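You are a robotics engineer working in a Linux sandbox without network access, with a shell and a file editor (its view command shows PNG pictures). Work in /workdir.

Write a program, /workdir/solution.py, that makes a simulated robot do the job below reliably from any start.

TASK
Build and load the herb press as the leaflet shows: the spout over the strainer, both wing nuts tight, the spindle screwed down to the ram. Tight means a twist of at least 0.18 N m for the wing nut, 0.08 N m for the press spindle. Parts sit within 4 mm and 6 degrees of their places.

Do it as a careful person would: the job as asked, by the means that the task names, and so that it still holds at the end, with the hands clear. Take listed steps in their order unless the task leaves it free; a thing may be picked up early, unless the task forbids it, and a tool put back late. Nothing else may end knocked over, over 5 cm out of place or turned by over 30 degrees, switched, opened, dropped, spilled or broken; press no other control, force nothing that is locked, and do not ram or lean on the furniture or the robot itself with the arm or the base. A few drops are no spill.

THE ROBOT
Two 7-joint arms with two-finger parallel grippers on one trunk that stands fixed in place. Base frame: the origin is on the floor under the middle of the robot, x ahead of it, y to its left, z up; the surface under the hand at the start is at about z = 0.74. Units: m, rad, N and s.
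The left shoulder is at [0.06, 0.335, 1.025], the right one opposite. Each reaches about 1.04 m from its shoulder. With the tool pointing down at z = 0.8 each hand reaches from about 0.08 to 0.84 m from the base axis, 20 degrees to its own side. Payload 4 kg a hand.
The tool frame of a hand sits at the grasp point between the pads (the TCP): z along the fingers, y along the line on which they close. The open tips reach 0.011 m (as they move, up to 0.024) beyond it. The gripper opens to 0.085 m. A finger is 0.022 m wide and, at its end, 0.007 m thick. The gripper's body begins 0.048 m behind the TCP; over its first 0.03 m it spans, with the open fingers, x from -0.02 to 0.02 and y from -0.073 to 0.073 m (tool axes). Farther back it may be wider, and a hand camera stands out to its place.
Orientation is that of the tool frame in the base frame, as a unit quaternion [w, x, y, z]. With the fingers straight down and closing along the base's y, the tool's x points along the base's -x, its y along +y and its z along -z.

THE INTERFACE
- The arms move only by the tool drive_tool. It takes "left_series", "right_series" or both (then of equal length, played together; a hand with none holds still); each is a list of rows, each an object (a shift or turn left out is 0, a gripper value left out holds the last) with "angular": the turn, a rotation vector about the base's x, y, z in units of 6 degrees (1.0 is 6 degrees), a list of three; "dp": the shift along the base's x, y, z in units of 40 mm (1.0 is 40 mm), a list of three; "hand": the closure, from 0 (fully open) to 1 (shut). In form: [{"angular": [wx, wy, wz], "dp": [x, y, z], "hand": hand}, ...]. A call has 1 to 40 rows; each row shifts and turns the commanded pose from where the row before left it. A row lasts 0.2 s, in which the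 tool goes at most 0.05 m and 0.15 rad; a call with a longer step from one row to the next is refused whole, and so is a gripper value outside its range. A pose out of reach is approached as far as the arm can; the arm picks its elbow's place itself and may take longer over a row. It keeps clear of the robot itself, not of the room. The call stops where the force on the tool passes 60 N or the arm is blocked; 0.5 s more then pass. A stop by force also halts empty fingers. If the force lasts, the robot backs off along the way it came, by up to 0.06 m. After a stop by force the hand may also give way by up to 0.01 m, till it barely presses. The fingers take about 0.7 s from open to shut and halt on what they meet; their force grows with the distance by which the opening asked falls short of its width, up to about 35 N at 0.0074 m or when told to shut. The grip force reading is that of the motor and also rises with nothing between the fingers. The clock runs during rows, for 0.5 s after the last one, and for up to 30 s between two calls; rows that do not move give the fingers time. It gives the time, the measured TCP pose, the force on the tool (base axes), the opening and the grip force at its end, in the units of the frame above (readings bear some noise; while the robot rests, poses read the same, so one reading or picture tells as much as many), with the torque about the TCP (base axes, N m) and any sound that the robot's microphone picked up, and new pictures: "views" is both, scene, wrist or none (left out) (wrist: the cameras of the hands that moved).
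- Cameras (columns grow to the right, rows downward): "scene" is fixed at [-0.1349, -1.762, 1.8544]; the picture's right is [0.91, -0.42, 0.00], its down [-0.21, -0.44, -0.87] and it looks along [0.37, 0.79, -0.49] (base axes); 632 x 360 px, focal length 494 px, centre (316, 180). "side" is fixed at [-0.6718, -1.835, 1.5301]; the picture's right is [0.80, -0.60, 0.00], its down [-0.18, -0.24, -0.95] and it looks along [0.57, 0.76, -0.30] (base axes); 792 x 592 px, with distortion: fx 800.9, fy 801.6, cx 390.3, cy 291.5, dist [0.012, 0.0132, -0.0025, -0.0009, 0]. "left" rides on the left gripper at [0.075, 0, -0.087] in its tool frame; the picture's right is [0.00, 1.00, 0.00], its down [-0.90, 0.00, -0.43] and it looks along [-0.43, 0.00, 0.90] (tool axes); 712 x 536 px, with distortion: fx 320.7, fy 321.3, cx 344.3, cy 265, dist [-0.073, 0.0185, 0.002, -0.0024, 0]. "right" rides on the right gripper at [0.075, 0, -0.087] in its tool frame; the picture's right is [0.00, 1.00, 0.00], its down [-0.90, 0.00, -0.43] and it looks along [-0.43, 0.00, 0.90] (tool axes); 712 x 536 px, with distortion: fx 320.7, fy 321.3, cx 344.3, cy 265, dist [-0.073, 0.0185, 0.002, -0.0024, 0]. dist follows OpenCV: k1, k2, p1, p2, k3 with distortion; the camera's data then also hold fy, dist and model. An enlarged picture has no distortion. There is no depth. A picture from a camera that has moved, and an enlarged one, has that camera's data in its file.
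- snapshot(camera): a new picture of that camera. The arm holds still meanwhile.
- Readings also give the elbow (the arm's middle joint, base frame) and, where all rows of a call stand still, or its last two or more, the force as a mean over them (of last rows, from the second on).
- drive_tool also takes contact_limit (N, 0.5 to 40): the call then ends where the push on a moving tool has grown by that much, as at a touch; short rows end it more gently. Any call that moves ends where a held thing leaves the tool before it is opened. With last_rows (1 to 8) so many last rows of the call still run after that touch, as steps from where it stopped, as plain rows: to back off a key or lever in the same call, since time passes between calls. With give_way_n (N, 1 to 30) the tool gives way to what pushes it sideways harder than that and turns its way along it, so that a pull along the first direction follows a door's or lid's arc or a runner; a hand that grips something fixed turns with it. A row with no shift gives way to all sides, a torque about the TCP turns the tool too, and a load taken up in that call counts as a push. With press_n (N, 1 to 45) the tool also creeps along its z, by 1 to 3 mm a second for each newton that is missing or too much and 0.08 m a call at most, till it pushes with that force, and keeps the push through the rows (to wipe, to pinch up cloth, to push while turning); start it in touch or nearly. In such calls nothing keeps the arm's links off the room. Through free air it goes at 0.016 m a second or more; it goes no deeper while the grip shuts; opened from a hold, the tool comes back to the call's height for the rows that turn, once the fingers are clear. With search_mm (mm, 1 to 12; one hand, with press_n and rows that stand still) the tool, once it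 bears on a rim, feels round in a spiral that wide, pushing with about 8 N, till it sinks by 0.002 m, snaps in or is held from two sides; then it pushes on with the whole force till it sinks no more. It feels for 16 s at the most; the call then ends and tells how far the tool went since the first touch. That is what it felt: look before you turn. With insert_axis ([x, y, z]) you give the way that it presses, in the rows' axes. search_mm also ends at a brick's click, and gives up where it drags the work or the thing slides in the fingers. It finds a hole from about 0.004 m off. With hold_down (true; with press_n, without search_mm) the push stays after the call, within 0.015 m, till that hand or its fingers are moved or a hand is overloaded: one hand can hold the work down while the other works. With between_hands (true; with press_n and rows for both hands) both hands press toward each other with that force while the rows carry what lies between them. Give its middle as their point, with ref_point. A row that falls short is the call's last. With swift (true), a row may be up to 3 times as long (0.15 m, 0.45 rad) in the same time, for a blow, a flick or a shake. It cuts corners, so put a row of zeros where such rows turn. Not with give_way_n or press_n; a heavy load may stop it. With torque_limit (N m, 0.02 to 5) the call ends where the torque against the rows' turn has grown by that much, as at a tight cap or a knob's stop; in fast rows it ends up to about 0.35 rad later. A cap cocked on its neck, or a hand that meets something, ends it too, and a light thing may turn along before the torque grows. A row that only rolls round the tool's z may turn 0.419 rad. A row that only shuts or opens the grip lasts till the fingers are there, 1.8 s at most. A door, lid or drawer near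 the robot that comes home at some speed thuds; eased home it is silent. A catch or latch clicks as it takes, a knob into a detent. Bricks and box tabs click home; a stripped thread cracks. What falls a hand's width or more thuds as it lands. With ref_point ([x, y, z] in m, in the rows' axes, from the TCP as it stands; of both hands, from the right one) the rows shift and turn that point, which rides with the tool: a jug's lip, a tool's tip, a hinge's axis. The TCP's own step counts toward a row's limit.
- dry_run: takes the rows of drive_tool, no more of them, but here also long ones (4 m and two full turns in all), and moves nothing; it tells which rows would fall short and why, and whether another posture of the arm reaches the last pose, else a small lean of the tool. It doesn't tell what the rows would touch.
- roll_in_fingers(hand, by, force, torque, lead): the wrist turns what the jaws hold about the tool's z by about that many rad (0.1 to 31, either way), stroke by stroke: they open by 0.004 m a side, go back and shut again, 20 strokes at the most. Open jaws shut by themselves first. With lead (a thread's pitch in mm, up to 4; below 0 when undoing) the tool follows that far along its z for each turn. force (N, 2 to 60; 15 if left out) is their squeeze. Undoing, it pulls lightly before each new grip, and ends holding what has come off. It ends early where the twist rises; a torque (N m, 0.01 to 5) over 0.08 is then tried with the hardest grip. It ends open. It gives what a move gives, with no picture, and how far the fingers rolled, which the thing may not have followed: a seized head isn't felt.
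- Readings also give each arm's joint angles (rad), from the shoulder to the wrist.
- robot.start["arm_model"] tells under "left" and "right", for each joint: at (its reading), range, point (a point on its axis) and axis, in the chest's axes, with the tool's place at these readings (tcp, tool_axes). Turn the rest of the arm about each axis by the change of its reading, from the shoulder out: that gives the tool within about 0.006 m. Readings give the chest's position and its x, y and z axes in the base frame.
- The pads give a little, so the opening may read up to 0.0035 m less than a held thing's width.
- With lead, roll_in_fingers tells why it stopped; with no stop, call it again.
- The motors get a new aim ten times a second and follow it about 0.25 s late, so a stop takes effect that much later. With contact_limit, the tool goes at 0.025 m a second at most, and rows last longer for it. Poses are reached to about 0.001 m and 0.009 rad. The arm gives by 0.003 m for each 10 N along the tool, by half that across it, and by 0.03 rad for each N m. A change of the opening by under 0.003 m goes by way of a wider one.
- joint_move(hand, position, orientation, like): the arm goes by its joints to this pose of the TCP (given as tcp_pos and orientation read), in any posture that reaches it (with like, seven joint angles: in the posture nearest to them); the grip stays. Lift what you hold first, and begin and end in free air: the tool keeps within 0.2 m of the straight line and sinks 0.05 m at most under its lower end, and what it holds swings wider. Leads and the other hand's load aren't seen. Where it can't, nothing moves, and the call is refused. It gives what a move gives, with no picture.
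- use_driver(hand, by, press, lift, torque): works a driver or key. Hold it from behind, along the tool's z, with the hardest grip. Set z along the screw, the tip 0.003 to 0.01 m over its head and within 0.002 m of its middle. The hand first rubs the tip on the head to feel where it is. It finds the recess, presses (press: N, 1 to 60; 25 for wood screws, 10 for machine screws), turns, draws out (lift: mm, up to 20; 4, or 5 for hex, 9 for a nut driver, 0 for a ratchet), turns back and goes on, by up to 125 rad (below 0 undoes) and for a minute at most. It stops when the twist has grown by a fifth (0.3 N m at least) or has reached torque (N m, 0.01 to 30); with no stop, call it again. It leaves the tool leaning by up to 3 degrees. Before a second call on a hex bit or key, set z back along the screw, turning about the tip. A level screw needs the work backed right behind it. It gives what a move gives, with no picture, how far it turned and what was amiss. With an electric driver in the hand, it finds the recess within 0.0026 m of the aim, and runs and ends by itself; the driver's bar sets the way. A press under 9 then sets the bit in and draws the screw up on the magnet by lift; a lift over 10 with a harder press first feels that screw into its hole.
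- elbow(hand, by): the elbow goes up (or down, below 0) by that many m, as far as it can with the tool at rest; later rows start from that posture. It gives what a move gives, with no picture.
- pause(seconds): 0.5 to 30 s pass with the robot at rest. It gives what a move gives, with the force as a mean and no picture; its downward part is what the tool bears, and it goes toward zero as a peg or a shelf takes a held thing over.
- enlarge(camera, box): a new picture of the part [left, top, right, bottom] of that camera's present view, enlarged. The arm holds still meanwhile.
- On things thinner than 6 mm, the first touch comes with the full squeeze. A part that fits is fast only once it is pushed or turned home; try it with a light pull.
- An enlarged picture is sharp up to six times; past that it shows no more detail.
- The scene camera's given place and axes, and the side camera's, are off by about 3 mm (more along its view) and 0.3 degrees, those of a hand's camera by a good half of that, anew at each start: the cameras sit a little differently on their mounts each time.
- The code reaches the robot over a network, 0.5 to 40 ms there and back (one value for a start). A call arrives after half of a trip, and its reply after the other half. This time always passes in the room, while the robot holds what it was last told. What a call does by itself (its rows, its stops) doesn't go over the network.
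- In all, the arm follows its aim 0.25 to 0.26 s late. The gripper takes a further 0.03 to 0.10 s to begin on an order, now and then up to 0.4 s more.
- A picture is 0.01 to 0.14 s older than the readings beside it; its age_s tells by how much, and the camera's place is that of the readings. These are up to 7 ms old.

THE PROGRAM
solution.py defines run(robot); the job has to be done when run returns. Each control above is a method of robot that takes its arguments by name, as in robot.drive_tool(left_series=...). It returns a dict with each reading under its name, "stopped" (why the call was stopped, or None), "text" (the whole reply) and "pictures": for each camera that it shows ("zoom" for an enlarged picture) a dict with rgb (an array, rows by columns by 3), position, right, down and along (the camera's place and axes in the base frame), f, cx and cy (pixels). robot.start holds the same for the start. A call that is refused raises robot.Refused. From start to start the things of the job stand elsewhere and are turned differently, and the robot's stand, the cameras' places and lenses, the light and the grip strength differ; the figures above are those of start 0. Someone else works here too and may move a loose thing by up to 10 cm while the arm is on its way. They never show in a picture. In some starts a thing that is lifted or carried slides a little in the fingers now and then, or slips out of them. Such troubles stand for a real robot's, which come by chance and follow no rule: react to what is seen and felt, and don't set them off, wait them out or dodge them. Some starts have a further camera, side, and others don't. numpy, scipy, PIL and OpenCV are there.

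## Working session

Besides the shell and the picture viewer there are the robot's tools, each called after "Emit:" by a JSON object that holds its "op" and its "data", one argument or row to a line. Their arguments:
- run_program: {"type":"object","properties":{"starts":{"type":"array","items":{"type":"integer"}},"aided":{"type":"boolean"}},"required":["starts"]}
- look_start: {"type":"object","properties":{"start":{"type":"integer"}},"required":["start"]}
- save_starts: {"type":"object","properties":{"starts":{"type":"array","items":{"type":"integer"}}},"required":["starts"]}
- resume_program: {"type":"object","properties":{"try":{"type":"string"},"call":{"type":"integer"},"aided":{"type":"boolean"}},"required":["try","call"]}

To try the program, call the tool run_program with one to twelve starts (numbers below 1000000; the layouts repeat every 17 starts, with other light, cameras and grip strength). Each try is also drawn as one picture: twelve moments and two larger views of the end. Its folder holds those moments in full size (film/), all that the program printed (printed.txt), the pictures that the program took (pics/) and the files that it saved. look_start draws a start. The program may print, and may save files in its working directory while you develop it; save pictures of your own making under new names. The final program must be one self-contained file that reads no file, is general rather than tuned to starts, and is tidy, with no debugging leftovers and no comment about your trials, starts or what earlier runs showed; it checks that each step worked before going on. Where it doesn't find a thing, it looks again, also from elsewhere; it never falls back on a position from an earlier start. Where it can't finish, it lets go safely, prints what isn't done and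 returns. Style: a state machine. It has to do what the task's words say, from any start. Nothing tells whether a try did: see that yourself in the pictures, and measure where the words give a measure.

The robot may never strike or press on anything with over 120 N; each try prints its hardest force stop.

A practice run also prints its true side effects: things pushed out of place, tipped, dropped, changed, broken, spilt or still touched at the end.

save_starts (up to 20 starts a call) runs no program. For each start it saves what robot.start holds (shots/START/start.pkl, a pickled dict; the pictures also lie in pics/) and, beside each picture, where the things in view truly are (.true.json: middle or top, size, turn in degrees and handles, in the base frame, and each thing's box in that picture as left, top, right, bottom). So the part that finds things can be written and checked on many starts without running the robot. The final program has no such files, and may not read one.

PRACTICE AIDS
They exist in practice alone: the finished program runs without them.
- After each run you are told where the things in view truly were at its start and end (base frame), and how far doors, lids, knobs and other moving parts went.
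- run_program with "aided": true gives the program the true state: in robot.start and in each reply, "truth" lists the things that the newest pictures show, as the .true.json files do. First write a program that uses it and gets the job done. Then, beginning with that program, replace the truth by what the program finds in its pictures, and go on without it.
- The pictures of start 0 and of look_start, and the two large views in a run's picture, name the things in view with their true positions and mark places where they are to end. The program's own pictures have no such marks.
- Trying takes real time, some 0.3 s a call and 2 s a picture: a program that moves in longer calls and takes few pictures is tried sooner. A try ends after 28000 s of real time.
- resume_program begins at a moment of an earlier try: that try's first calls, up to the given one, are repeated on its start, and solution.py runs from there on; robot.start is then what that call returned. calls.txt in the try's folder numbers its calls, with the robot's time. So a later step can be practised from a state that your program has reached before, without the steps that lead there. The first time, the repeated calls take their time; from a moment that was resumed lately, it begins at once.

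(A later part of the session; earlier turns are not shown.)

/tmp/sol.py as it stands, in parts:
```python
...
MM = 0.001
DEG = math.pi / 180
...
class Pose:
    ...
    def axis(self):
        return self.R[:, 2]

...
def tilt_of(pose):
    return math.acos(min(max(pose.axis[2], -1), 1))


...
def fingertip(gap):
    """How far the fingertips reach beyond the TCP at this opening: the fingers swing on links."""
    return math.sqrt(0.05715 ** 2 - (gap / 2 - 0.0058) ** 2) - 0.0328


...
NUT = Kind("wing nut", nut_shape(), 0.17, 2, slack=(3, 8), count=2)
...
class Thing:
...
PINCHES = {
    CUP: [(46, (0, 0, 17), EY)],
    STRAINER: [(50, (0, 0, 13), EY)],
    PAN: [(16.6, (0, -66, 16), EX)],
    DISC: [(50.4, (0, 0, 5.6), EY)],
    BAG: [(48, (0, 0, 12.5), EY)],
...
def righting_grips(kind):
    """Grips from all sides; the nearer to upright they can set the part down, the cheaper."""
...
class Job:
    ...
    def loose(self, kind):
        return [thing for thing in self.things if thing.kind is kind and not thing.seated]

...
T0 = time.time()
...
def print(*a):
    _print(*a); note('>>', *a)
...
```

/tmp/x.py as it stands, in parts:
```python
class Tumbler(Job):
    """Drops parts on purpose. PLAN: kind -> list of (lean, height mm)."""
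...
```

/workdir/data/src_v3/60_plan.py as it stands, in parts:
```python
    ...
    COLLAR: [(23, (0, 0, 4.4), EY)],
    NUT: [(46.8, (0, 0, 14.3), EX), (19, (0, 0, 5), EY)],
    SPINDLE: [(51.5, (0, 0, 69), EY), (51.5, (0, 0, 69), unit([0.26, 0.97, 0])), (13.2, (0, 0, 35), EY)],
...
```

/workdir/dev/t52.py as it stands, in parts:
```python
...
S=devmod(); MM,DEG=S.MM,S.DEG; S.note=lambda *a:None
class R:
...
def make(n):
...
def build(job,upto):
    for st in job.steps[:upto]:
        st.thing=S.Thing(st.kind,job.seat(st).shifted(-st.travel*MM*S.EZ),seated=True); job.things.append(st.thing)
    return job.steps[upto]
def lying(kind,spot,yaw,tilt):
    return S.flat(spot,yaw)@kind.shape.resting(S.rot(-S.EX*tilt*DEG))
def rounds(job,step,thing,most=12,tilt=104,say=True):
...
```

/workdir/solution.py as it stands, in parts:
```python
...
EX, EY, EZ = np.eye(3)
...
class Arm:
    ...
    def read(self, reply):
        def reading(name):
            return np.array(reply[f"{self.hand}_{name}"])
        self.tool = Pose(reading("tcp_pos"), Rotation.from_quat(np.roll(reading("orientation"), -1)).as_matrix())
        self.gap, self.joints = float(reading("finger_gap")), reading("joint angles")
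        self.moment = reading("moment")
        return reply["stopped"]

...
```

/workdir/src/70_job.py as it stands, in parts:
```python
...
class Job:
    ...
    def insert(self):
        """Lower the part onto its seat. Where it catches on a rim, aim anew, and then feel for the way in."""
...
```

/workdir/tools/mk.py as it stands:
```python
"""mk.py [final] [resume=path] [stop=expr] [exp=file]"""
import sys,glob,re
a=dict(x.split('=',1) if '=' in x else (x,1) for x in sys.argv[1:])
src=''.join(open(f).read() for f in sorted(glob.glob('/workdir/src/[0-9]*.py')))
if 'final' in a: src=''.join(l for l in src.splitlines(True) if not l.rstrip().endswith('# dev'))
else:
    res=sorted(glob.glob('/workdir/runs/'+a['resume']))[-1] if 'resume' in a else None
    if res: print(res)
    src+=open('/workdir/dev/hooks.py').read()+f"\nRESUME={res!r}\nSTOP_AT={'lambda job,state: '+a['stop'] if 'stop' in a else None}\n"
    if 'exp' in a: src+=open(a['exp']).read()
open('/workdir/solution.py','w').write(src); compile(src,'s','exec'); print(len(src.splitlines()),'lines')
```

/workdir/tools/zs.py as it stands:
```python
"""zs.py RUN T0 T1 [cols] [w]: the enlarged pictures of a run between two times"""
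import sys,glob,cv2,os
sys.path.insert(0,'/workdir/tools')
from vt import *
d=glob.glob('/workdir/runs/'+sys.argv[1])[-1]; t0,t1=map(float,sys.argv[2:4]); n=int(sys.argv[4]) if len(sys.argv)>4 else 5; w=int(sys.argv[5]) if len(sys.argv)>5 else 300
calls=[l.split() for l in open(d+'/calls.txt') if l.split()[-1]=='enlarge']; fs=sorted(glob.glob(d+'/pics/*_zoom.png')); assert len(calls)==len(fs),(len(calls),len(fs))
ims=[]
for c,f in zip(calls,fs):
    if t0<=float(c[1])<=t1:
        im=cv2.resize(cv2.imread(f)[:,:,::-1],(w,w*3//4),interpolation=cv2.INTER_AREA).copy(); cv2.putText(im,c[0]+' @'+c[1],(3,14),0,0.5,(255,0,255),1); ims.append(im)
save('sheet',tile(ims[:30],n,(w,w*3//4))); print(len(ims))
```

Emit:
{"op": "run_program", "data": {
  "starts": [107,115]
}}

```text
start 107: the program ran to its end; ended at 841 s after 445 calls; force stops 0; side effects: none; picture: runs/047_start107/film.png
truly, at the start (base frame, m): press frame middle [0.577, 0.033, 0.833], turned 80.0 degrees; oil cup middle [0.594, 0.254, 0.76], turned 43.0 degrees; brass strainer middle [0.823, 0.029, 0.749], turned 20.0 degrees; drip pan middle [0.66, 0.381, 0.757], turned 78.0 degrees; drain disc middle [0.541, 0.363, 0.75], turned -86.0 degrees; herb bag middle [0.762, 0.139, 0.752], turned -5.0 degrees; stave basket middle [0.754, -0.148, 0.767], turned 118.0 degrees; press ram middle [0.493, -0.146, 0.761], turned -169.0 degrees; press beam middle [0.615, -0.472, 0.758], turned 132.0 degrees; brass collar middle [0.668, -0.122, 0.744], turned -54.0 degrees; brass collar middle [0.565, -0.277, 0.749], turned -47.0 degrees; wing nut middle [0.785, -0.03, 0.75], turned 5.0 degrees; wing nut middle [0.565, -0.137, 0.75], turned -116.0 degrees; press spindle middle [0.839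, -0.209, 0.779], turned 91.0 degrees; teal parts tray middle [0.64, 0.315, 0.746], turned -86.0 degrees; cream parts tray middle [0.645, -0.315, 0.76], turned -90.0 degrees
truly, at the end (base frame, m): press frame middle [0.577, 0.033, 0.833], turned 80.0 degrees; oil cup middle [0.63, 0.024, 0.767], turned 77.0 degrees; brass strainer middle [0.63, 0.024, 0.783], turned 25.0 degrees; drip pan middle [0.563, 0.035, 0.81], turned 81.0 degrees; drain disc middle [0.55, 0.038, 0.813], turned -96.0 degrees; herb bag middle [0.549, 0.039, 0.831], turned -44.0 degrees; stave basket middle [0.549, 0.039, 0.835], turned 49.0 degrees; press ram middle [0.549, 0.039, 0.865], turned -164.0 degrees; press beam middle [0.55, 0.038, 0.903], turned -100.0 degrees; brass collar middle [0.536, -0.04, 0.913], turned -49.0 degrees; brass collar middle [0.563, 0.116, 0.913], turned -6.0 degrees; wing nut middle [0.563, 0.117, 0.928], turned 79.0 degrees; wing nut middle [0.535, -0.041, 0.928], turned 8.0 degrees; press spindle middle [0.55, 0.038, 0.926], turned -49.0 degrees; teal parts tray middle [0.64, 0.315, 0.746], turned -86.0 degrees; cream parts tray middle [0.645, -0.315, 0.76], turned -90.0 degrees
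the oil cup is in place
the strainer is in place
the drip pan is in place
the drain disc is in place
the herb bag is in place
the stave basket is in place
the ram is in place
the beam is in place
the collar is in place
the collar is in place
the wing nut is tight at 0.47 N m
the wing nut is in place
the wing nut is tight at 0.54 N m
the wing nut is in place
carry: the right arm was stopped: stopped in row 7 (right hand): the held thing left the tool; the commanded pose is now the measured one
the spindle is tight at 0.25 N m
the spindle is in place
The press is built and loaded.

start 115: the program ran to its end; ended at 971 s after 508 calls; force stops 0; side effects: none; picture: runs/047_start115/film.png
truly, at the start (base frame, m): press frame middle [0.537, 0.123, 0.833], turned 92.0 degrees; oil cup middle [0.693, 0.239, 0.755], turned 133.0 degrees; brass strainer middle [0.55, 0.309, 0.754], turned -122.0 degrees; drip pan middle [0.679, 0.443, 0.757], turned -167.0 degrees; drain disc middle [0.529, 0.587, 0.745], turned 47.0 degrees; herb bag middle [0.841, 0.277, 0.752], turned -2.0 degrees; stave basket middle [0.803, 0.016, 0.767], turned -152.0 degrees; press ram middle [0.714, 0.068, 0.761], turned 179.0 degrees; press beam middle [0.578, -0.062, 0.75], turned -4.0 degrees; brass collar middle [0.661, 0.126, 0.744], turned -62.0 degrees; brass collar middle [0.439, -0.054, 0.744], turned -8.0 degrees; wing nut middle [0.523, -0.362, 0.75], turned 4.0 degrees; wing nut middle [0.429, -0.212, 0.75], turned 65.0 degrees; press spindle middle [0.461, -0.296, 0.784], turned -5.0 degrees; cream parts tray middle [0.595, -0.215, 0.76], turned -90.0 degrees; teal parts tray middle [0.595, 0.405, 0.746], turned -90.0 degrees
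truly, at the end (base frame, m): press frame middle [0.537, 0.123, 0.833], turned 92.0 degrees; oil cup middle [0.592, 0.125, 0.767], turned -165.0 degrees; brass strainer middle [0.592, 0.125, 0.783], turned -65.0 degrees; drip pan middle [0.521, 0.123, 0.81], turned 93.0 degrees; drain disc middle [0.508, 0.122, 0.813], turned 76.0 degrees; herb bag middle [0.508, 0.122, 0.831], turned 1.0 degrees; stave basket middle [0.509, 0.122, 0.835], turned 105.0 degrees; press ram middle [0.509, 0.121, 0.865], turned -179.0 degrees; press beam middle [0.51, 0.122, 0.903], turned -88.0 degrees; brass collar middle [0.512, 0.042, 0.913], turned -58.0 degrees; brass collar middle [0.507, 0.202, 0.913], turned -5.0 degrees; wing nut middle [0.512, 0.042, 0.928], turned -173.0 degrees; wing nut middle [0.507, 0.202, 0.928], turned -83.0 degrees; press spindle middle [0.51, 0.122, 0.926], turned 30.0 degrees; teal parts tray middle [0.595, 0.405, 0.746], turned -90.0 degrees
the oil cup is in place
the strainer is in place
the drip pan is in place
the drain disc is in place
the herb bag is in place
the stave basket is in place
the ram is in place
the beam is in place
the collar is in place
the collar is in place
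carry: the right arm was stopped: stopped in row 8 (right hand): the held thing left the tool; the commanded pose is now the measured one
the wing nut is tight at 0.37 N m
the wing nut is in place
the wing nut is tight at 0.39 N m
the wing nut is in place
carry: the right arm was stopped: stopped in row 12 (right hand): the held thing left the tool; the commanded pose is now the measured one
the spindle is tight at 0.49 N m
the spindle is in place
The press is built and loaded.
```

```bash
cd /workdir; for r in runs/045_* runs/047_*; do echo $r $(stat -c %y $r/solution.py | cut -c12-19) $(stat -c %y $r/film.png | cut -c12-19) $(stat -c %y $r/printed.txt | cut -c12-19); done; ps aux --sort=-%cpu | head -4 | cut -c1-150
```

```text
runs/045_start111 17:12:49 00:00:00 17:55:25
runs/045_start112 17:12:50 00:00:00 17:52:56
runs/045_start113 17:12:49 00:00:00 17:52:39
runs/045_start114 17:12:47 00:00:00 17:50:47
runs/047_start107 18:04:49 00:00:00 18:44:39
runs/047_start115 18:04:47 00:00:00 18:47:48
USER       PID %CPU %MEM    VSZ   RSS TTY      STAT START   TIME COMMAND
root         1  0.4  0.3  65568 13012 ?        S<Ll 12:00   1:45 /process_api --firecracker-init --addr 0.0.0.0:2024 --max-ws-buffer-size 32768 --bloc
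root      4630  0.3  0.0      0     0 ?        I    16:32   0:26 [kdamond.0]
```

Emit:
{"op": "run_program", "data": {
  "starts": [116,117,118,119,120]
}}

```text
start 116: the program ran to its end; ended at 1240 s after 550 calls; force stops 0; side effects: none; picture: runs/048_start116/film.png
truly, at the start (base frame, m): press frame middle [0.555, 0.087, 0.833], turned -90.0 degrees; oil cup middle [0.355, 0.087, 0.755], turned 4.0 degrees; brass strainer middle [0.378, 0.239, 0.749], turned -114.0 degrees; drip pan middle [0.591, 0.439, 0.757], turned 91.0 degrees; drain disc middle [0.422, 0.444, 0.75], turned 64.0 degrees; herb bag middle [0.741, 0.28, 0.752], turned 2.0 degrees; stave basket middle [0.414, -0.193, 0.772], turned 13.0 degrees; press ram middle [0.361, -0.065, 0.761], turned -108.0 degrees; press beam middle [0.472, -0.366, 0.759], turned 86.0 degrees; brass collar middle [0.349, 0.15, 0.744], turned -19.0 degrees; brass collar middle [0.518, -0.303, 0.749], turned 134.0 degrees; wing nut middle [0.397, 0.018, 0.75], turned 45.0 degrees; wing nut middle [0.405, -0.321, 0.755], turned 165.0 degrees; press spindle middle [0.599, -0.074, 0.779], turned 15.0 degrees; cream parts tray middle [0.495, -0.215, 0.76], turned -90.0 degrees; teal parts tray middle [0.485, 0.418, 0.746], turned -90.0 degrees
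truly, at the end (base frame, m): press frame middle [0.555, 0.087, 0.833], turned -90.0 degrees; oil cup middle [0.501, 0.087, 0.767], turned 71.0 degrees; brass strainer middle [0.501, 0.087, 0.783], turned -129.0 degrees; drip pan middle [0.571, 0.087, 0.81], turned -91.0 degrees; drain disc middle [0.585, 0.087, 0.813], turned 64.0 degrees; herb bag middle [0.584, 0.087, 0.831], turned 2.0 degrees; stave basket middle [0.585, 0.087, 0.835], turned -93.0 degrees; press ram middle [0.584, 0.087, 0.865], turned -103.0 degrees; press beam middle [0.584, 0.087, 0.903], turned -90.0 degrees; brass collar middle [0.584, 0.168, 0.914], turned -19.0 degrees; brass collar middle [0.583, 0.007, 0.913], turned 109.0 degrees; wing nut middle [0.583, 0.007, 0.928], turned -179.0 degrees; wing nut middle [0.418, -0.295, 0.753], turned -174.0 degrees; press spindle middle [0.599, -0.074, 0.779], turned 15.0 degrees; teal parts tray middle [0.485, 0.418, 0.746], turned -90.0 degrees; green face cloth middle [0.679, -0.425, 0.771]
the oil cup is in place
the strainer is in place
the drip pan is in place
the drain disc is in place
the herb bag is in place
the stave basket is in place
the ram is in place
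the beam is in place
the collar is in place
carry: the right arm was stopped: stopped in row 12 (right hand): the held thing left the tool; the commanded pose is now the measured one
the collar is in place
the wing nut is tight at 0.38 N m
the wing nut is in place
carry: the right arm was stopped: stopped in row 7 (right hand): the held thing left the tool; the commanded pose is now the measured one
choose: there is no way to take hold of the wing nut
choose: there is no way to take hold of the wing nut
choose: there is no way to take hold of the wing nut
choose: there is no way to take hold of the wing nut
choose: there is no way to take hold of the wing nut
choose: there is no way to take hold of the wing nut
choose: there is no way to take hold of the wing nut
choose: there is no way to take hold of the wing nut
choose: there is no way to take hold of the wing nut
choose: there is no way to take hold of the wing nut
choose: there is no way to take hold of the wing nut
Not done: wing nut, spindle, spout over the strainer

start 117: the program ran to its end; ended at 749 s after 419 calls; force stops 0; side effects: none; picture: runs/048_start117/film.png
truly, at the start (base frame, m): press frame middle [0.575, -0.105, 0.833], turned -90.0 degrees; oil cup middle [0.41, 0.016, 0.755], turned 27.0 degrees; brass strainer middle [0.436, 0.267, 0.754], turned 11.0 degrees; drip pan middle [0.563, 0.238, 0.757], turned -172.0 degrees; drain disc middle [0.718, 0.043, 0.745], turned 93.0 degrees; herb bag middle [0.452, 0.378, 0.752], turned 100.0 degrees; stave basket middle [0.75, -0.104, 0.767], turned 61.0 degrees; press ram middle [0.538, -0.26, 0.761], turned 169.0 degrees; press beam middle [0.524, -0.503, 0.767], turned 8.0 degrees; brass collar middle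 [0.77, -0.216, 0.744], turned -130.0 degrees; brass collar middle [0.601, -0.437, 0.749], turned -48.0 degrees; wing nut middle [0.364, -0.373, 0.75], turned 60.0 degrees; wing nut middle [0.426, -0.255, 0.75], turned 1.0 degrees; press spindle middle [0.638, -0.347, 0.784], turned -111.0 degrees; teal parts tray middle [0.521, 0.228, 0.746], turned -93.0 degrees; cream parts tray middle [0.545, -0.415, 0.76], turned -90.0 degrees
truly, at the end (base frame, m): press frame middle [0.575, -0.105, 0.833], turned -90.0 degrees; oil cup middle [0.52, -0.106, 0.767], turned 42.0 degrees; brass strainer middle [0.52, -0.105, 0.783], turned 87.0 degrees; drip pan middle [0.591, -0.103, 0.81], turned -91.0 degrees; drain disc middle [0.603, -0.104, 0.813], turned 66.0 degrees; herb bag middle [0.601, -0.104, 0.831], turned 39.0 degrees; stave basket middle [0.603, -0.105, 0.835], turned 76.0 degrees; press ram middle [0.604, -0.105, 0.865], turned 169.0 degrees; press beam middle [0.603, -0.105, 0.903], turned 90.0 degrees; brass collar middle [0.604, -0.024, 0.913], turned -134.0 degrees; brass collar middle [0.603, -0.185, 0.913], turned -48.0 degrees; wing nut middle [0.603, -0.025, 0.928], turned -143.0 degrees; wing nut middle [0.603, -0.185, 0.928], turned 164.0 degrees; press spindle middle [0.603, -0.105, 0.926], turned 45.0 degrees; cream parts tray middle [0.545, -0.415, 0.76], turned -90.0 degrees; green face cloth middle [0.73, -0.625, 0.771]
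the oil cup is in place
the strainer is in place
the drip pan is in place
the drain disc is in place
the herb bag is in place
the stave basket is in place
the ram is in place
the beam is in place
the collar is in place
the collar is in place
the wing nut is tight at 0.39 N m
the wing nut is in place
the wing nut is tight at 0.38 N m
the wing nut is in place
the spindle is tight at 0.34 N m
the spindle is in place
The press is built and loaded.

start 118: the program ran to its end; ended at 791 s after 438 calls; force stops 0; side effects: none; picture: runs/048_start118/film.png
truly, at the start (base frame, m): press frame middle [0.578, 0.055, 0.833], turned -2.0 degrees; oil cup middle [0.313, 0.132, 0.755], turned 108.0 degrees; brass strainer middle [0.418, 0.511, 0.749], turned -18.0 degrees; drip pan middle [0.497, 0.28, 0.757], turned 0.0 degrees; drain disc middle [0.404, 0.13, 0.745], turned 139.0 degrees; herb bag middle [0.697, 0.236, 0.752], turned 82.0 degrees; stave basket middle [0.348, -0.106, 0.767], turned 93.0 degrees; press ram middle [0.578, -0.178, 0.766], turned 168.0 degrees; press beam middle [0.431, -0.378, 0.765], turned 27.0 degrees; brass collar middle [0.452, -0.259, 0.749], turned -85.0 degrees; brass collar middle [0.71, -0.188, 0.744], turned 165.0 degrees; wing nut middle [0.537, -0.085, 0.75], turned -116.0 degrees; wing nut middle [0.368, -0.014, 0.75], turned -119.0 degrees; press spindle middle [0.451, -0.134, 0.779], turned -17.0 degrees; cream parts tray middle [0.495, -0.265, 0.76], turned -90.0 degrees; teal parts tray middle [0.495, 0.355, 0.746], turned -90.0 degrees
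truly, at the end (base frame, m): press frame middle [0.578, 0.055, 0.833], turned -2.0 degrees; oil cup middle [0.576, 0.0, 0.767], turned 60.0 degrees; brass strainer middle [0.577, 0.0, 0.783], turned -21.0 degrees; drip pan middle [0.578, 0.071, 0.81], turned -2.0 degrees; drain disc middle [0.578, 0.084, 0.813], turned 122.0 degrees; herb bag middle [0.578, 0.085, 0.831], turned 80.0 degrees; stave basket middle [0.578, 0.083, 0.835], turned 106.0 degrees; press ram middle [0.578, 0.083, 0.865], turned 121.0 degrees; press beam middle [0.579, 0.082, 0.903], turned 178.0 degrees; brass collar middle [0.659, 0.081, 0.913], turned 49.0 degrees; brass collar middle [0.498, 0.086, 0.913], turned 163.0 degrees; wing nut middle [0.659, 0.08, 0.928], turned 92.0 degrees; wing nut middle [0.499, 0.086, 0.928], turned 75.0 degrees; press spindle middle [0.579, 0.082, 0.926], turned -166.0 degrees; teal parts tray middle [0.495, 0.355, 0.746], turned -90.0 degrees; green face cloth middle [0.68, -0.475, 0.771]
the oil cup is in place
the strainer is in place
the drip pan is in place
the drain disc is in place
the herb bag is in place
the stave basket is in place
the ram is in place
the beam is in place
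the collar is in place
the collar is in place
the wing nut is tight at 0.37 N m
the wing nut is in place
the wing nut is tight at 0.40 N m
the wing nut is in place
the spindle is tight at 0.45 N m
the spindle is in place
The press is built and loaded.

start 119: the program ran to its end; ended at 854 s after 468 calls; force stops 0; side effects: none; picture: runs/048_start119/film.png
truly, at the start (base frame, m): press frame middle [0.586, -0.058, 0.833], turned -91.0 degrees; oil cup middle [0.436, 0.11, 0.755], turned 43.0 degrees; brass strainer middle [0.652, 0.179, 0.754], turned -75.0 degrees; drip pan middle [0.607, 0.312, 0.757], turned -75.0 degrees; drain disc middle [0.556, 0.105, 0.745], turned -118.0 degrees; herb bag middle [0.407, -0.028, 0.752], turned -29.0 degrees; stave basket middle [0.776, 0.021, 0.767], turned 66.0 degrees; press ram middle [0.729, -0.233, 0.761], turned -94.0 degrees; press beam middle [0.607, -0.364, 0.761], turned -88.0 degrees; brass collar middle [0.635, -0.418, 0.749], turned -167.0 degrees; brass collar middle [0.408, -0.118, 0.744], turned -99.0 degrees; wing nut middle [0.45, -0.194, 0.75], turned -126.0 degrees; wing nut middle [0.61, -0.227, 0.752], turned -58.0 degrees; press spindle middle [0.571, -0.551, 0.779], turned -100.0 degrees; cream parts tray middle [0.545, -0.365, 0.76], turned -90.0 degrees; teal parts tray middle [0.545, 0.275, 0.746], turned -90.0 degrees
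truly, at the end (base frame, m): press frame middle [0.586, -0.058, 0.833], turned -91.0 degrees; oil cup middle [0.53, -0.057, 0.767], turned 102.0 degrees; brass strainer middle [0.53, -0.058, 0.783], turned -76.0 degrees; drip pan middle [0.601, -0.059, 0.81], turned -89.0 degrees; drain disc middle [0.614, -0.059, 0.813], turned -133.0 degrees; herb bag middle [0.614, -0.06, 0.831], turned -29.0 degrees; stave basket middle [0.613, -0.058, 0.835], turned 22.0 degrees; press ram middle [0.613, -0.059, 0.865], turned -96.0 degrees; press beam middle [0.614, -0.058, 0.903], turned 90.0 degrees; brass collar middle [0.615, 0.021, 0.913], turned -167.0 degrees; brass collar middle [0.613, -0.138, 0.913], turned -100.0 degrees; wing nut middle [0.613, -0.138, 0.928], turned -13.0 degrees; wing nut middle [0.615, 0.022, 0.928], turned -118.0 degrees; press spindle middle [0.614, -0.058, 0.926], turned -16.0 degrees; cream parts tray middle [0.545, -0.365, 0.76], turned -90.0 degrees; teal parts tray middle [0.545, 0.275, 0.746], turned -90.0 degrees
the oil cup is in place
the strainer is in place
the drip pan is in place
the drain disc is in place
the herb bag is in place
the stave basket is in place
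the ram is in place
the beam is in place
the collar is in place
the collar is in place
the wing nut is tight at 0.43 N m
the wing nut is in place
the wing nut is tight at 0.39 N m
the wing nut is in place
the spindle is tight at 0.45 N m
the spindle is in place
The press is built and loaded.

start 120: the program ran to its end; ended at 793 s after 431 calls; force stops 0; side effects: none; picture: runs/048_start120/film.png
truly, at the start (base frame, m): press frame middle [0.424, -0.017, 0.833], turned -12.0 degrees; oil cup middle [0.632, 0.14, 0.755], turned 171.0 degrees; brass strainer middle [0.739, 0.205, 0.749], turned 59.0 degrees; drip pan middle [0.505, 0.348, 0.757], turned 14.0 degrees; drain disc middle [0.4, 0.169, 0.745], turned 114.0 degrees; herb bag middle [0.529, 0.556, 0.752], turned 92.0 degrees; stave basket middle [0.604, -0.238, 0.772], turned 165.0 degrees; press ram middle [0.47, -0.18, 0.766], turned -79.0 degrees; press beam middle [0.495, -0.345, 0.767], turned 0.0 degrees; brass collar middle [0.643, 0.05, 0.744], turned -168.0 degrees; brass collar middle [0.62, -0.105, 0.744], turned -47.0 degrees; wing nut middle [0.603, -0.009, 0.75], turned -39.0 degrees; wing nut middle [0.448, -0.299, 0.755], turned 18.0 degrees; press spindle middle [0.51, -0.452, 0.779], turned -95.0 degrees; teal parts tray middle [0.495, 0.355, 0.746], turned -90.0 degrees; cream parts tray middle [0.495, -0.265, 0.76], turned -90.0 degrees
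truly, at the end (base frame, m): press frame middle [0.424, -0.017, 0.833], turned -12.0 degrees; oil cup middle [0.412, -0.071, 0.767], turned 100.0 degrees; brass strainer middle [0.412, -0.071, 0.783], turned 61.0 degrees; drip pan middle [0.426, -0.002, 0.81], turned -13.0 degrees; drain disc middle [0.43, 0.011, 0.813], turned 117.0 degrees; herb bag middle [0.431, 0.012, 0.831], turned 80.0 degrees; stave basket middle [0.43, 0.011, 0.835], turned 92.0 degrees; press ram middle [0.43, 0.012, 0.865], turned -76.0 degrees; press beam middle [0.431, 0.01, 0.903], turned -12.0 degrees; brass collar middle [0.351, 0.027, 0.913], turned -167.0 degrees; brass collar middle [0.508, -0.007, 0.913], turned -44.0 degrees; wing nut middle [0.352, 0.027, 0.928], turned 48.0 degrees; wing nut middle [0.508, -0.006, 0.928], turned -175.0 degrees; press spindle middle [0.431, 0.01, 0.926], turned 138.0 degrees; teal parts tray middle [0.495, 0.355, 0.746], turned -90.0 degrees; green face cloth middle [0.679, -0.475, 0.771]
the oil cup is in place
the strainer is in place
the drip pan is in place
the drain disc is in place
the herb bag is in place
the stave basket is in place
the ram is in place
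the beam is in place
the collar is in place
the collar is in place
the wing nut is tight at 0.36 N m
the wing nut is in place
the wing nut is tight at 0.45 N m
the wing nut is in place
the spindle is tight at 0.44 N m
the spindle is in place
The press is built and loaded.
```

```bash
cd /workdir; cmp solution.py data/final_v4.py && echo same; ls runs | tail -7; python tools/zs.py 048_start116 560 1240 6 260
```

```text
same
047_start107
047_start115
048_start116
048_start117
048_start118
048_start119
048_start120
126
```

View /workdir/view/sheet.png

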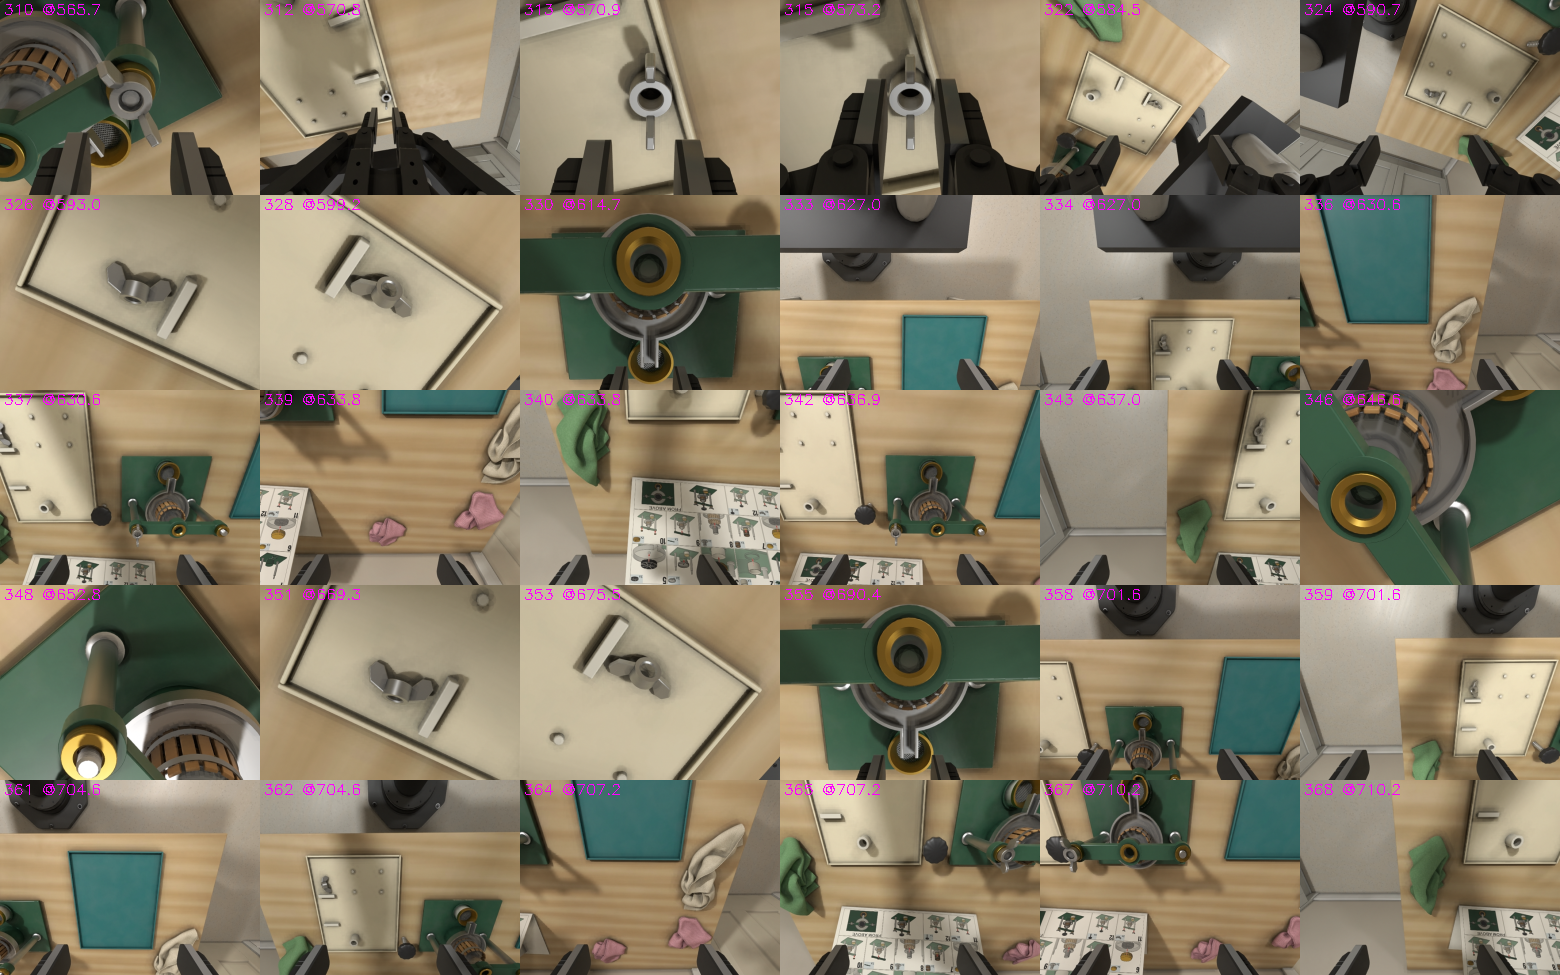

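```bash
cd /workdir; export OMP_NUM_THREADS=1 OPENBLAS_NUM_THREADS=1; rm -rf data/src_v4; cp -r src data/src_v4; cat > dev/t56.py <<'E'
import sys; sys.path.insert(0,'/workdir/dev')
from t52 import *
if len(sys.argv)>1: S.PINCHES[S.NUT]=S.PINCHES[S.NUT]+[(10,(0,6,5),S.EZ),(10,(0,-6,5),S.EZ)]
g=[g for g in S.righting_grips(S.NUT) if g.width<0.011]; print(len(g),'hub-face grips')
for x in sorted(g,key=lambda x:x.cost):
    tip=x.pose([0,0,S.fingertip(x.width)])/MM
    if len(sys.argv)>1 and abs(x.pose.axis[0])<0.2 and x.pose.axis[1]<0 and x.pose.R[2,1]>0: print('  cost %.0f'%x.cost,'tip',tip.round(1),'axis',x.pose.axis.round(2))
for yaw in (-174,6):
    job=make(116%17); job.table[[0,3],0]=0.3; step=build(job,11); job.arm=job.arms[1]
    thing=S.Thing(S.NUT,lying(S.NUT,[0.418,-0.295,0.745],yaw*DEG,106)); job.things.append(thing)
    try: print(yaw,rounds(job,step,thing,5,106))
    except S.Setback as e: print(yaw,e)
E
timeout 100 python dev/t56.py > /tmp/a & timeout 100 python dev/t56.py 1 > /tmp/b; wait; cat /tmp/a; echo ----; cat /tmp/b; sed -n 176,194p src/70_job.py
```

```text
0 hub-face grips
-174 there is no way to take hold of the wing nut
6 there is no way to take hold of the wing nut
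----
256 hub-face grips
  cost 23 tip [0. 0. 5.] axis [ 0. -1.  0.]
  cost 23 tip [1.  0.1 5. ] axis [ 0.17 -0.98  0.  ]
  cost 23 tip [-1.   0.1  5. ] axis [-0.17 -0.98  0.  ]
  cost 24 tip [5.8 1.9 5. ] axis [ 0.17 -0.98  0.  ]
  cost 24 tip [-5.8  1.9  5. ] axis [-0.17 -0.98  0.  ]
  cost 25 tip [7.5 3.  5. ] axis [ 0. -1.  0.]
  cost 25 tip [-7.5  3.   5. ] axis [ 0. -1.  0.]
  cost 25 tip [7.9 4.3 5. ] axis [ 0.17 -0.98  0.  ]
  cost 25 tip [-7.9  4.3  5. ] axis [-0.17 -0.98  0.  ]
  cost 40 tip [ 0. -6.  5.] axis [ 0. -1.  0.]
  cost 40 tip [ 2.1 -5.8  5. ] axis [ 0.17 -0.98  0.  ]
  cost 40 tip [-2.1 -5.8  5. ] axis [-0.17 -0.98  0.  ]
  cost 57 tip [  0. -18.   5.] axis [ 0. -1.  0.]
  cost 57 tip [  2.1 -17.8   5. ] axis [ 0.17 -0.98  0.  ]
  cost 57 tip [ -2.1 -17.8   5. ] axis [-0.17 -0.98  0.  ]
  cost 58 tip [  0. -12.   5.] axis [ 0. -1.  0.]
  cost 58 tip [  1.  -11.9   5. ] axis [ 0.17 -0.98  0.  ]
  cost 58 tip [ -1.  -11.9   5. ] axis [-0.17 -0.98  0.  ]
0 right take lean 19 width 10.0 left tilt 50 place [ 0.5254 -0.1649  0.7522] heading -70 lean 40
1 right take lean 46 width 46.8 left tilt 12 place [ 0.3955 -0.002   0.742 ] heading -75 lean 48
-174 2
0 right take lean 16 width 10.0 left tilt 50 place [ 0.5214 -0.1758  0.7523] heading 30 lean 40
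1 right take lean 26 width 46.8 left tilt 20 place [ 0.7191 -0.2833  0.7432] heading 75 lean 60
6 2
        show("load", view, thing.kind, thing.pose, others, expected=expected)  # dev
        self.grip = Grip(thing.pose.inverse() @ view.tool, self.grip.width)

    def close_fingers(self):
        width = self.grip.width
        self.arm.set_gap(width - 10 * MM)
        if abs(self.arm.gap - width) > min(4 * MM, width / 2):
            raise Setback(f"the fingers did not close on the {self.thing.kind.name} as expected")
        self.holding = True

    def has_hold(self):
        return self.holding and self.arm.gap > max(self.grip.width - 5 * MM, self.grip.width / 2)

    def check_hold(self):
        self.thing.pose = self.arm.tool @ self.grip.pose.inverse()
        if not self.has_hold():
            raise Setback(f"the {self.thing.kind.name} has left the fingers")

    # Moving about
```

```bash
cd /workdir; grep -h "^PLAN" runs/03[89]*/solution.py | sort | uniq -c; grep -h -A12 "DROP wing" runs/03[89]*/log.txt | grep -E "DROP|track" | cut -c1-150 | head -20; grep -h "track wing" runs/03[89]*/log.txt | cut -c1-140 | head; grep -h "^## CHOOSE" runs/038_start1/log.txt runs/039_start12/log.txt| head -5; for r in runs/038_* runs/039_*; do echo $r $(stat -c %y $r/solution.py | cut -c12-19) $(stat -c %y $r/printed.txt | cut -c12-19) $(tail -1 $r/calls.txt); done
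```

```text
      4 PLAN={SPINDLE:[(0,50),(4,100)]}
      5 PLAN={SPINDLE:[(14,50)]}
## CHOOSE  call 26 real 97 cpu 16 MB 326
## CHOOSE  call 51 real 203 cpu 24 MB 340
## CHOOSE  call 70 real 262 cpu 32 MB 344
## CHOOSE  call 27 real 115 cpu 24 MB 328
## CHOOSE  call 78 real 377 cpu 84 MB 355
runs/038_start1 12:27:17 12:31:48 71 180.4 s drive_tool
runs/038_start11 12:27:17 12:31:15 63 151.9 s drive_tool
runs/038_start4 12:27:16 12:31:04 64 150.2 s drive_tool
runs/038_start7 12:27:17 12:35:01 109 313.0 s drive_tool
runs/039_start12 12:37:35 12:49:35 133 472.4 s drive_tool
runs/039_start14 12:37:33 12:41:11 53 147.7 s drive_tool
runs/039_start16 12:38:18 12:41:53 55 155.2 s drive_tool
runs/039_start7 12:37:35 12:41:05 49 132.9 s drive_tool
runs/039_start9 12:37:36 12:41:09 50 135.8 s drive_tool
```

```bash
cd /workdir; grep -h "^PLAN" runs/02[7-9]*/solution.py runs/03[0-3]*/solution.py | sort | uniq -c | cut -c1-260; grep -h -E "DROP wing|track wing" runs/02[7-9]*/log.txt runs/03[12]*/log.txt | cut -c1-150 | head -24
python - <<'E'
p='/workdir/src/60_plan.py'; s=open(p).read()
s=s.replace("NUT: [(46.8, (0, 0, 14.3), EX), (19, (0, 0, 5), EY)],","NUT: [(46.8, (0, 0, 14.3), EX), (19, (0, 0, 5), EY), (10, (0, 8.3, 5), EZ)],")
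open(p,'w').write(s)
E
export OMP_NUM_THREADS=1 OPENBLAS_NUM_THREADS=1; timeout 60 python dev/t56.py
```

```text
      1 PLAN={CUP:[(58,2,24)],BASKET:[(58,2,24)],RAM:[(70,2,24)],NUT:[(75,2,24)],SPINDLE:[(30,20)]}
      1 PLAN={NUT:[(95,2,24)],RAM:[(90,2,24)],STRAINER:[(105,2,24)],PAN:[(105,2,24)],DISC:[(105,2,24)],CUP:[(110,2,24)]}
      1 PLAN={PAN:[(105,2,24)],NUT:[(95,2,24)],RAM:[(90,2,24)],STRAINER:[(105,2,24)],DISC:[(105,2,24)],CUP:[(110,2,24)]}
      2 PLAN={STRAINER:[(-90,2,-50)],PAN:[(-90,2,-50)],BEAM:[(-90,2,-50)],NUT:[(40,80),(70,60)],CUP:[(-90,2,-50)]}
      2 PLAN={STRAINER:[(90,2,24)],PAN:[(90,2,24)],BEAM:[(90,2,24)],NUT:[(40,80),(70,60)],CUP:[(90,10,36)]}
DROP wing nut 75 2 tilt 98.4 [0.5828 -0.3230 0.7778]
track wing nut [0.5739 -0.2968 0.7451] 0.38 [0.5742 -0.2963 0.7551] tilt 0.474
DROP wing nut 95 2 tilt 119 [0.4687 0.1386 0.9810]
track wing nut [0.7880 -0.1560 0.7400] 0.113 [0.7921 -0.1460 0.7553] tilt 77.6
track wing nut [0.4560 -0.0120 0.7400] 0.188 [0.4652 -0.0051 0.7602] tilt 106
track wing nut [0.4640 -0.2800 0.7450] 0.35 [0.4638 -0.2800 0.7556] tilt 0.62
DROP wing nut 95 2 tilt 119 [0.6343 -0.0818 0.8503]
track wing nut [0.6402 -0.0969 0.7502] 0 [0.6402 -0.0969 0.7601] tilt 0
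track wing nut [0.6440 -0.0960 0.7400] 0.261 [0.6405 -0.0971 0.7505] tilt 179
track wing nut [0.4848 -0.0860 0.7417] 0.425 [0.4847 -0.0859 0.7510] tilt 0.667
DROP wing nut 40 80 tilt 39.8 [0.4175 0.1382 0.8384]
track wing nut [0.4734 0.1237 0.7552] 0.101 [0.4732 0.1237 0.7653] tilt 21.7
track wing nut [0.4760 0.1240 0.7400] 0.228 [0.4759 0.1226 0.7558] tilt 160
track wing nut [0.4948 -0.0908 0.7415] 0.415 [0.4950 -0.0908 0.7509] tilt 0.221
DROP wing nut 70 60 tilt 69.7 [0.6078 -0.3261 0.8251]
track wing nut [0.6045 -0.3027 0.7459] 0.402 [0.6047 -0.3030 0.7551] tilt 0.4
DROP wing nut 40 80 tilt 40.1 [0.6798 0.1108 0.8353]
track wing nut [0.7267 0.0950 0.7506] 0.198 [0.7265 0.0948 0.7507] tilt 179
track wing nut [0.4943 0.0583 0.7423] 0.556 [0.4944 0.0587 0.7512] tilt 0.224
DROP wing nut 70 60 tilt 70.4 [0.6885 0.1409 0.8352]
track wing nut [0.7445 0.1326 0.7414] 0.357 [0.7447 0.1322 0.7513] tilt 0.635
148 hub-face grips
0 right take lean 19 width 10.0 left tilt 46 place [ 0.5256 -0.1653  0.7518] heading -70 lean 44
1 right take lean 46 width 46.8 left tilt 12 place [ 0.3955 -0.002   0.742 ] heading -75 lean 48
-174 2
0 right take lean 16 width 10.0 left tilt 46 place [ 0.5209 -0.172   0.7518] heading -0 lean 44
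1 right take lean 36 width 46.8 left tilt 14 place [ 0.7194 -0.2823  0.7423] heading 75 lean 56
6 2
```

```bash
cd /workdir; (cat dev/tumble.py; cat <<'E'
WHOLE=False
PLAN={NUT:[(80,1,24),(86,1,24),(76,1,24)]}
_plan=Tumbler.plan
def forced(s, steps, things):
    t = s.loose(NUT)[-1] if NUT in s.dropped else None
    if t and 80 < tilt_of(t.pose) / DEG < 130 and not any(g.width < 0.011 and g.width > 0.009 for g in s.grips_tried):
        s.todo[NUT] = []
        real = globals()['righting_grips']; sel = [g for g in real(NUT) if g.width < 0.011]
        globals()['righting_grips'] = lambda kind: sel
        try: _plan(s, steps, things)
        finally: globals()['righting_grips'] = real
        print('forced hub-face pinch')
    else: _plan(s, steps, things)
Tumbler.plan=forced
_choose=Tumbler.choose
def timed(s):
    if time.time() - T0 > 520: print('time is up'); return None
    return _choose(s)
Tumbler.choose=timed
E
) > /tmp/x.py && python tools/mk.py exp=/tmp/x.py
```

```text
2377 lines
```

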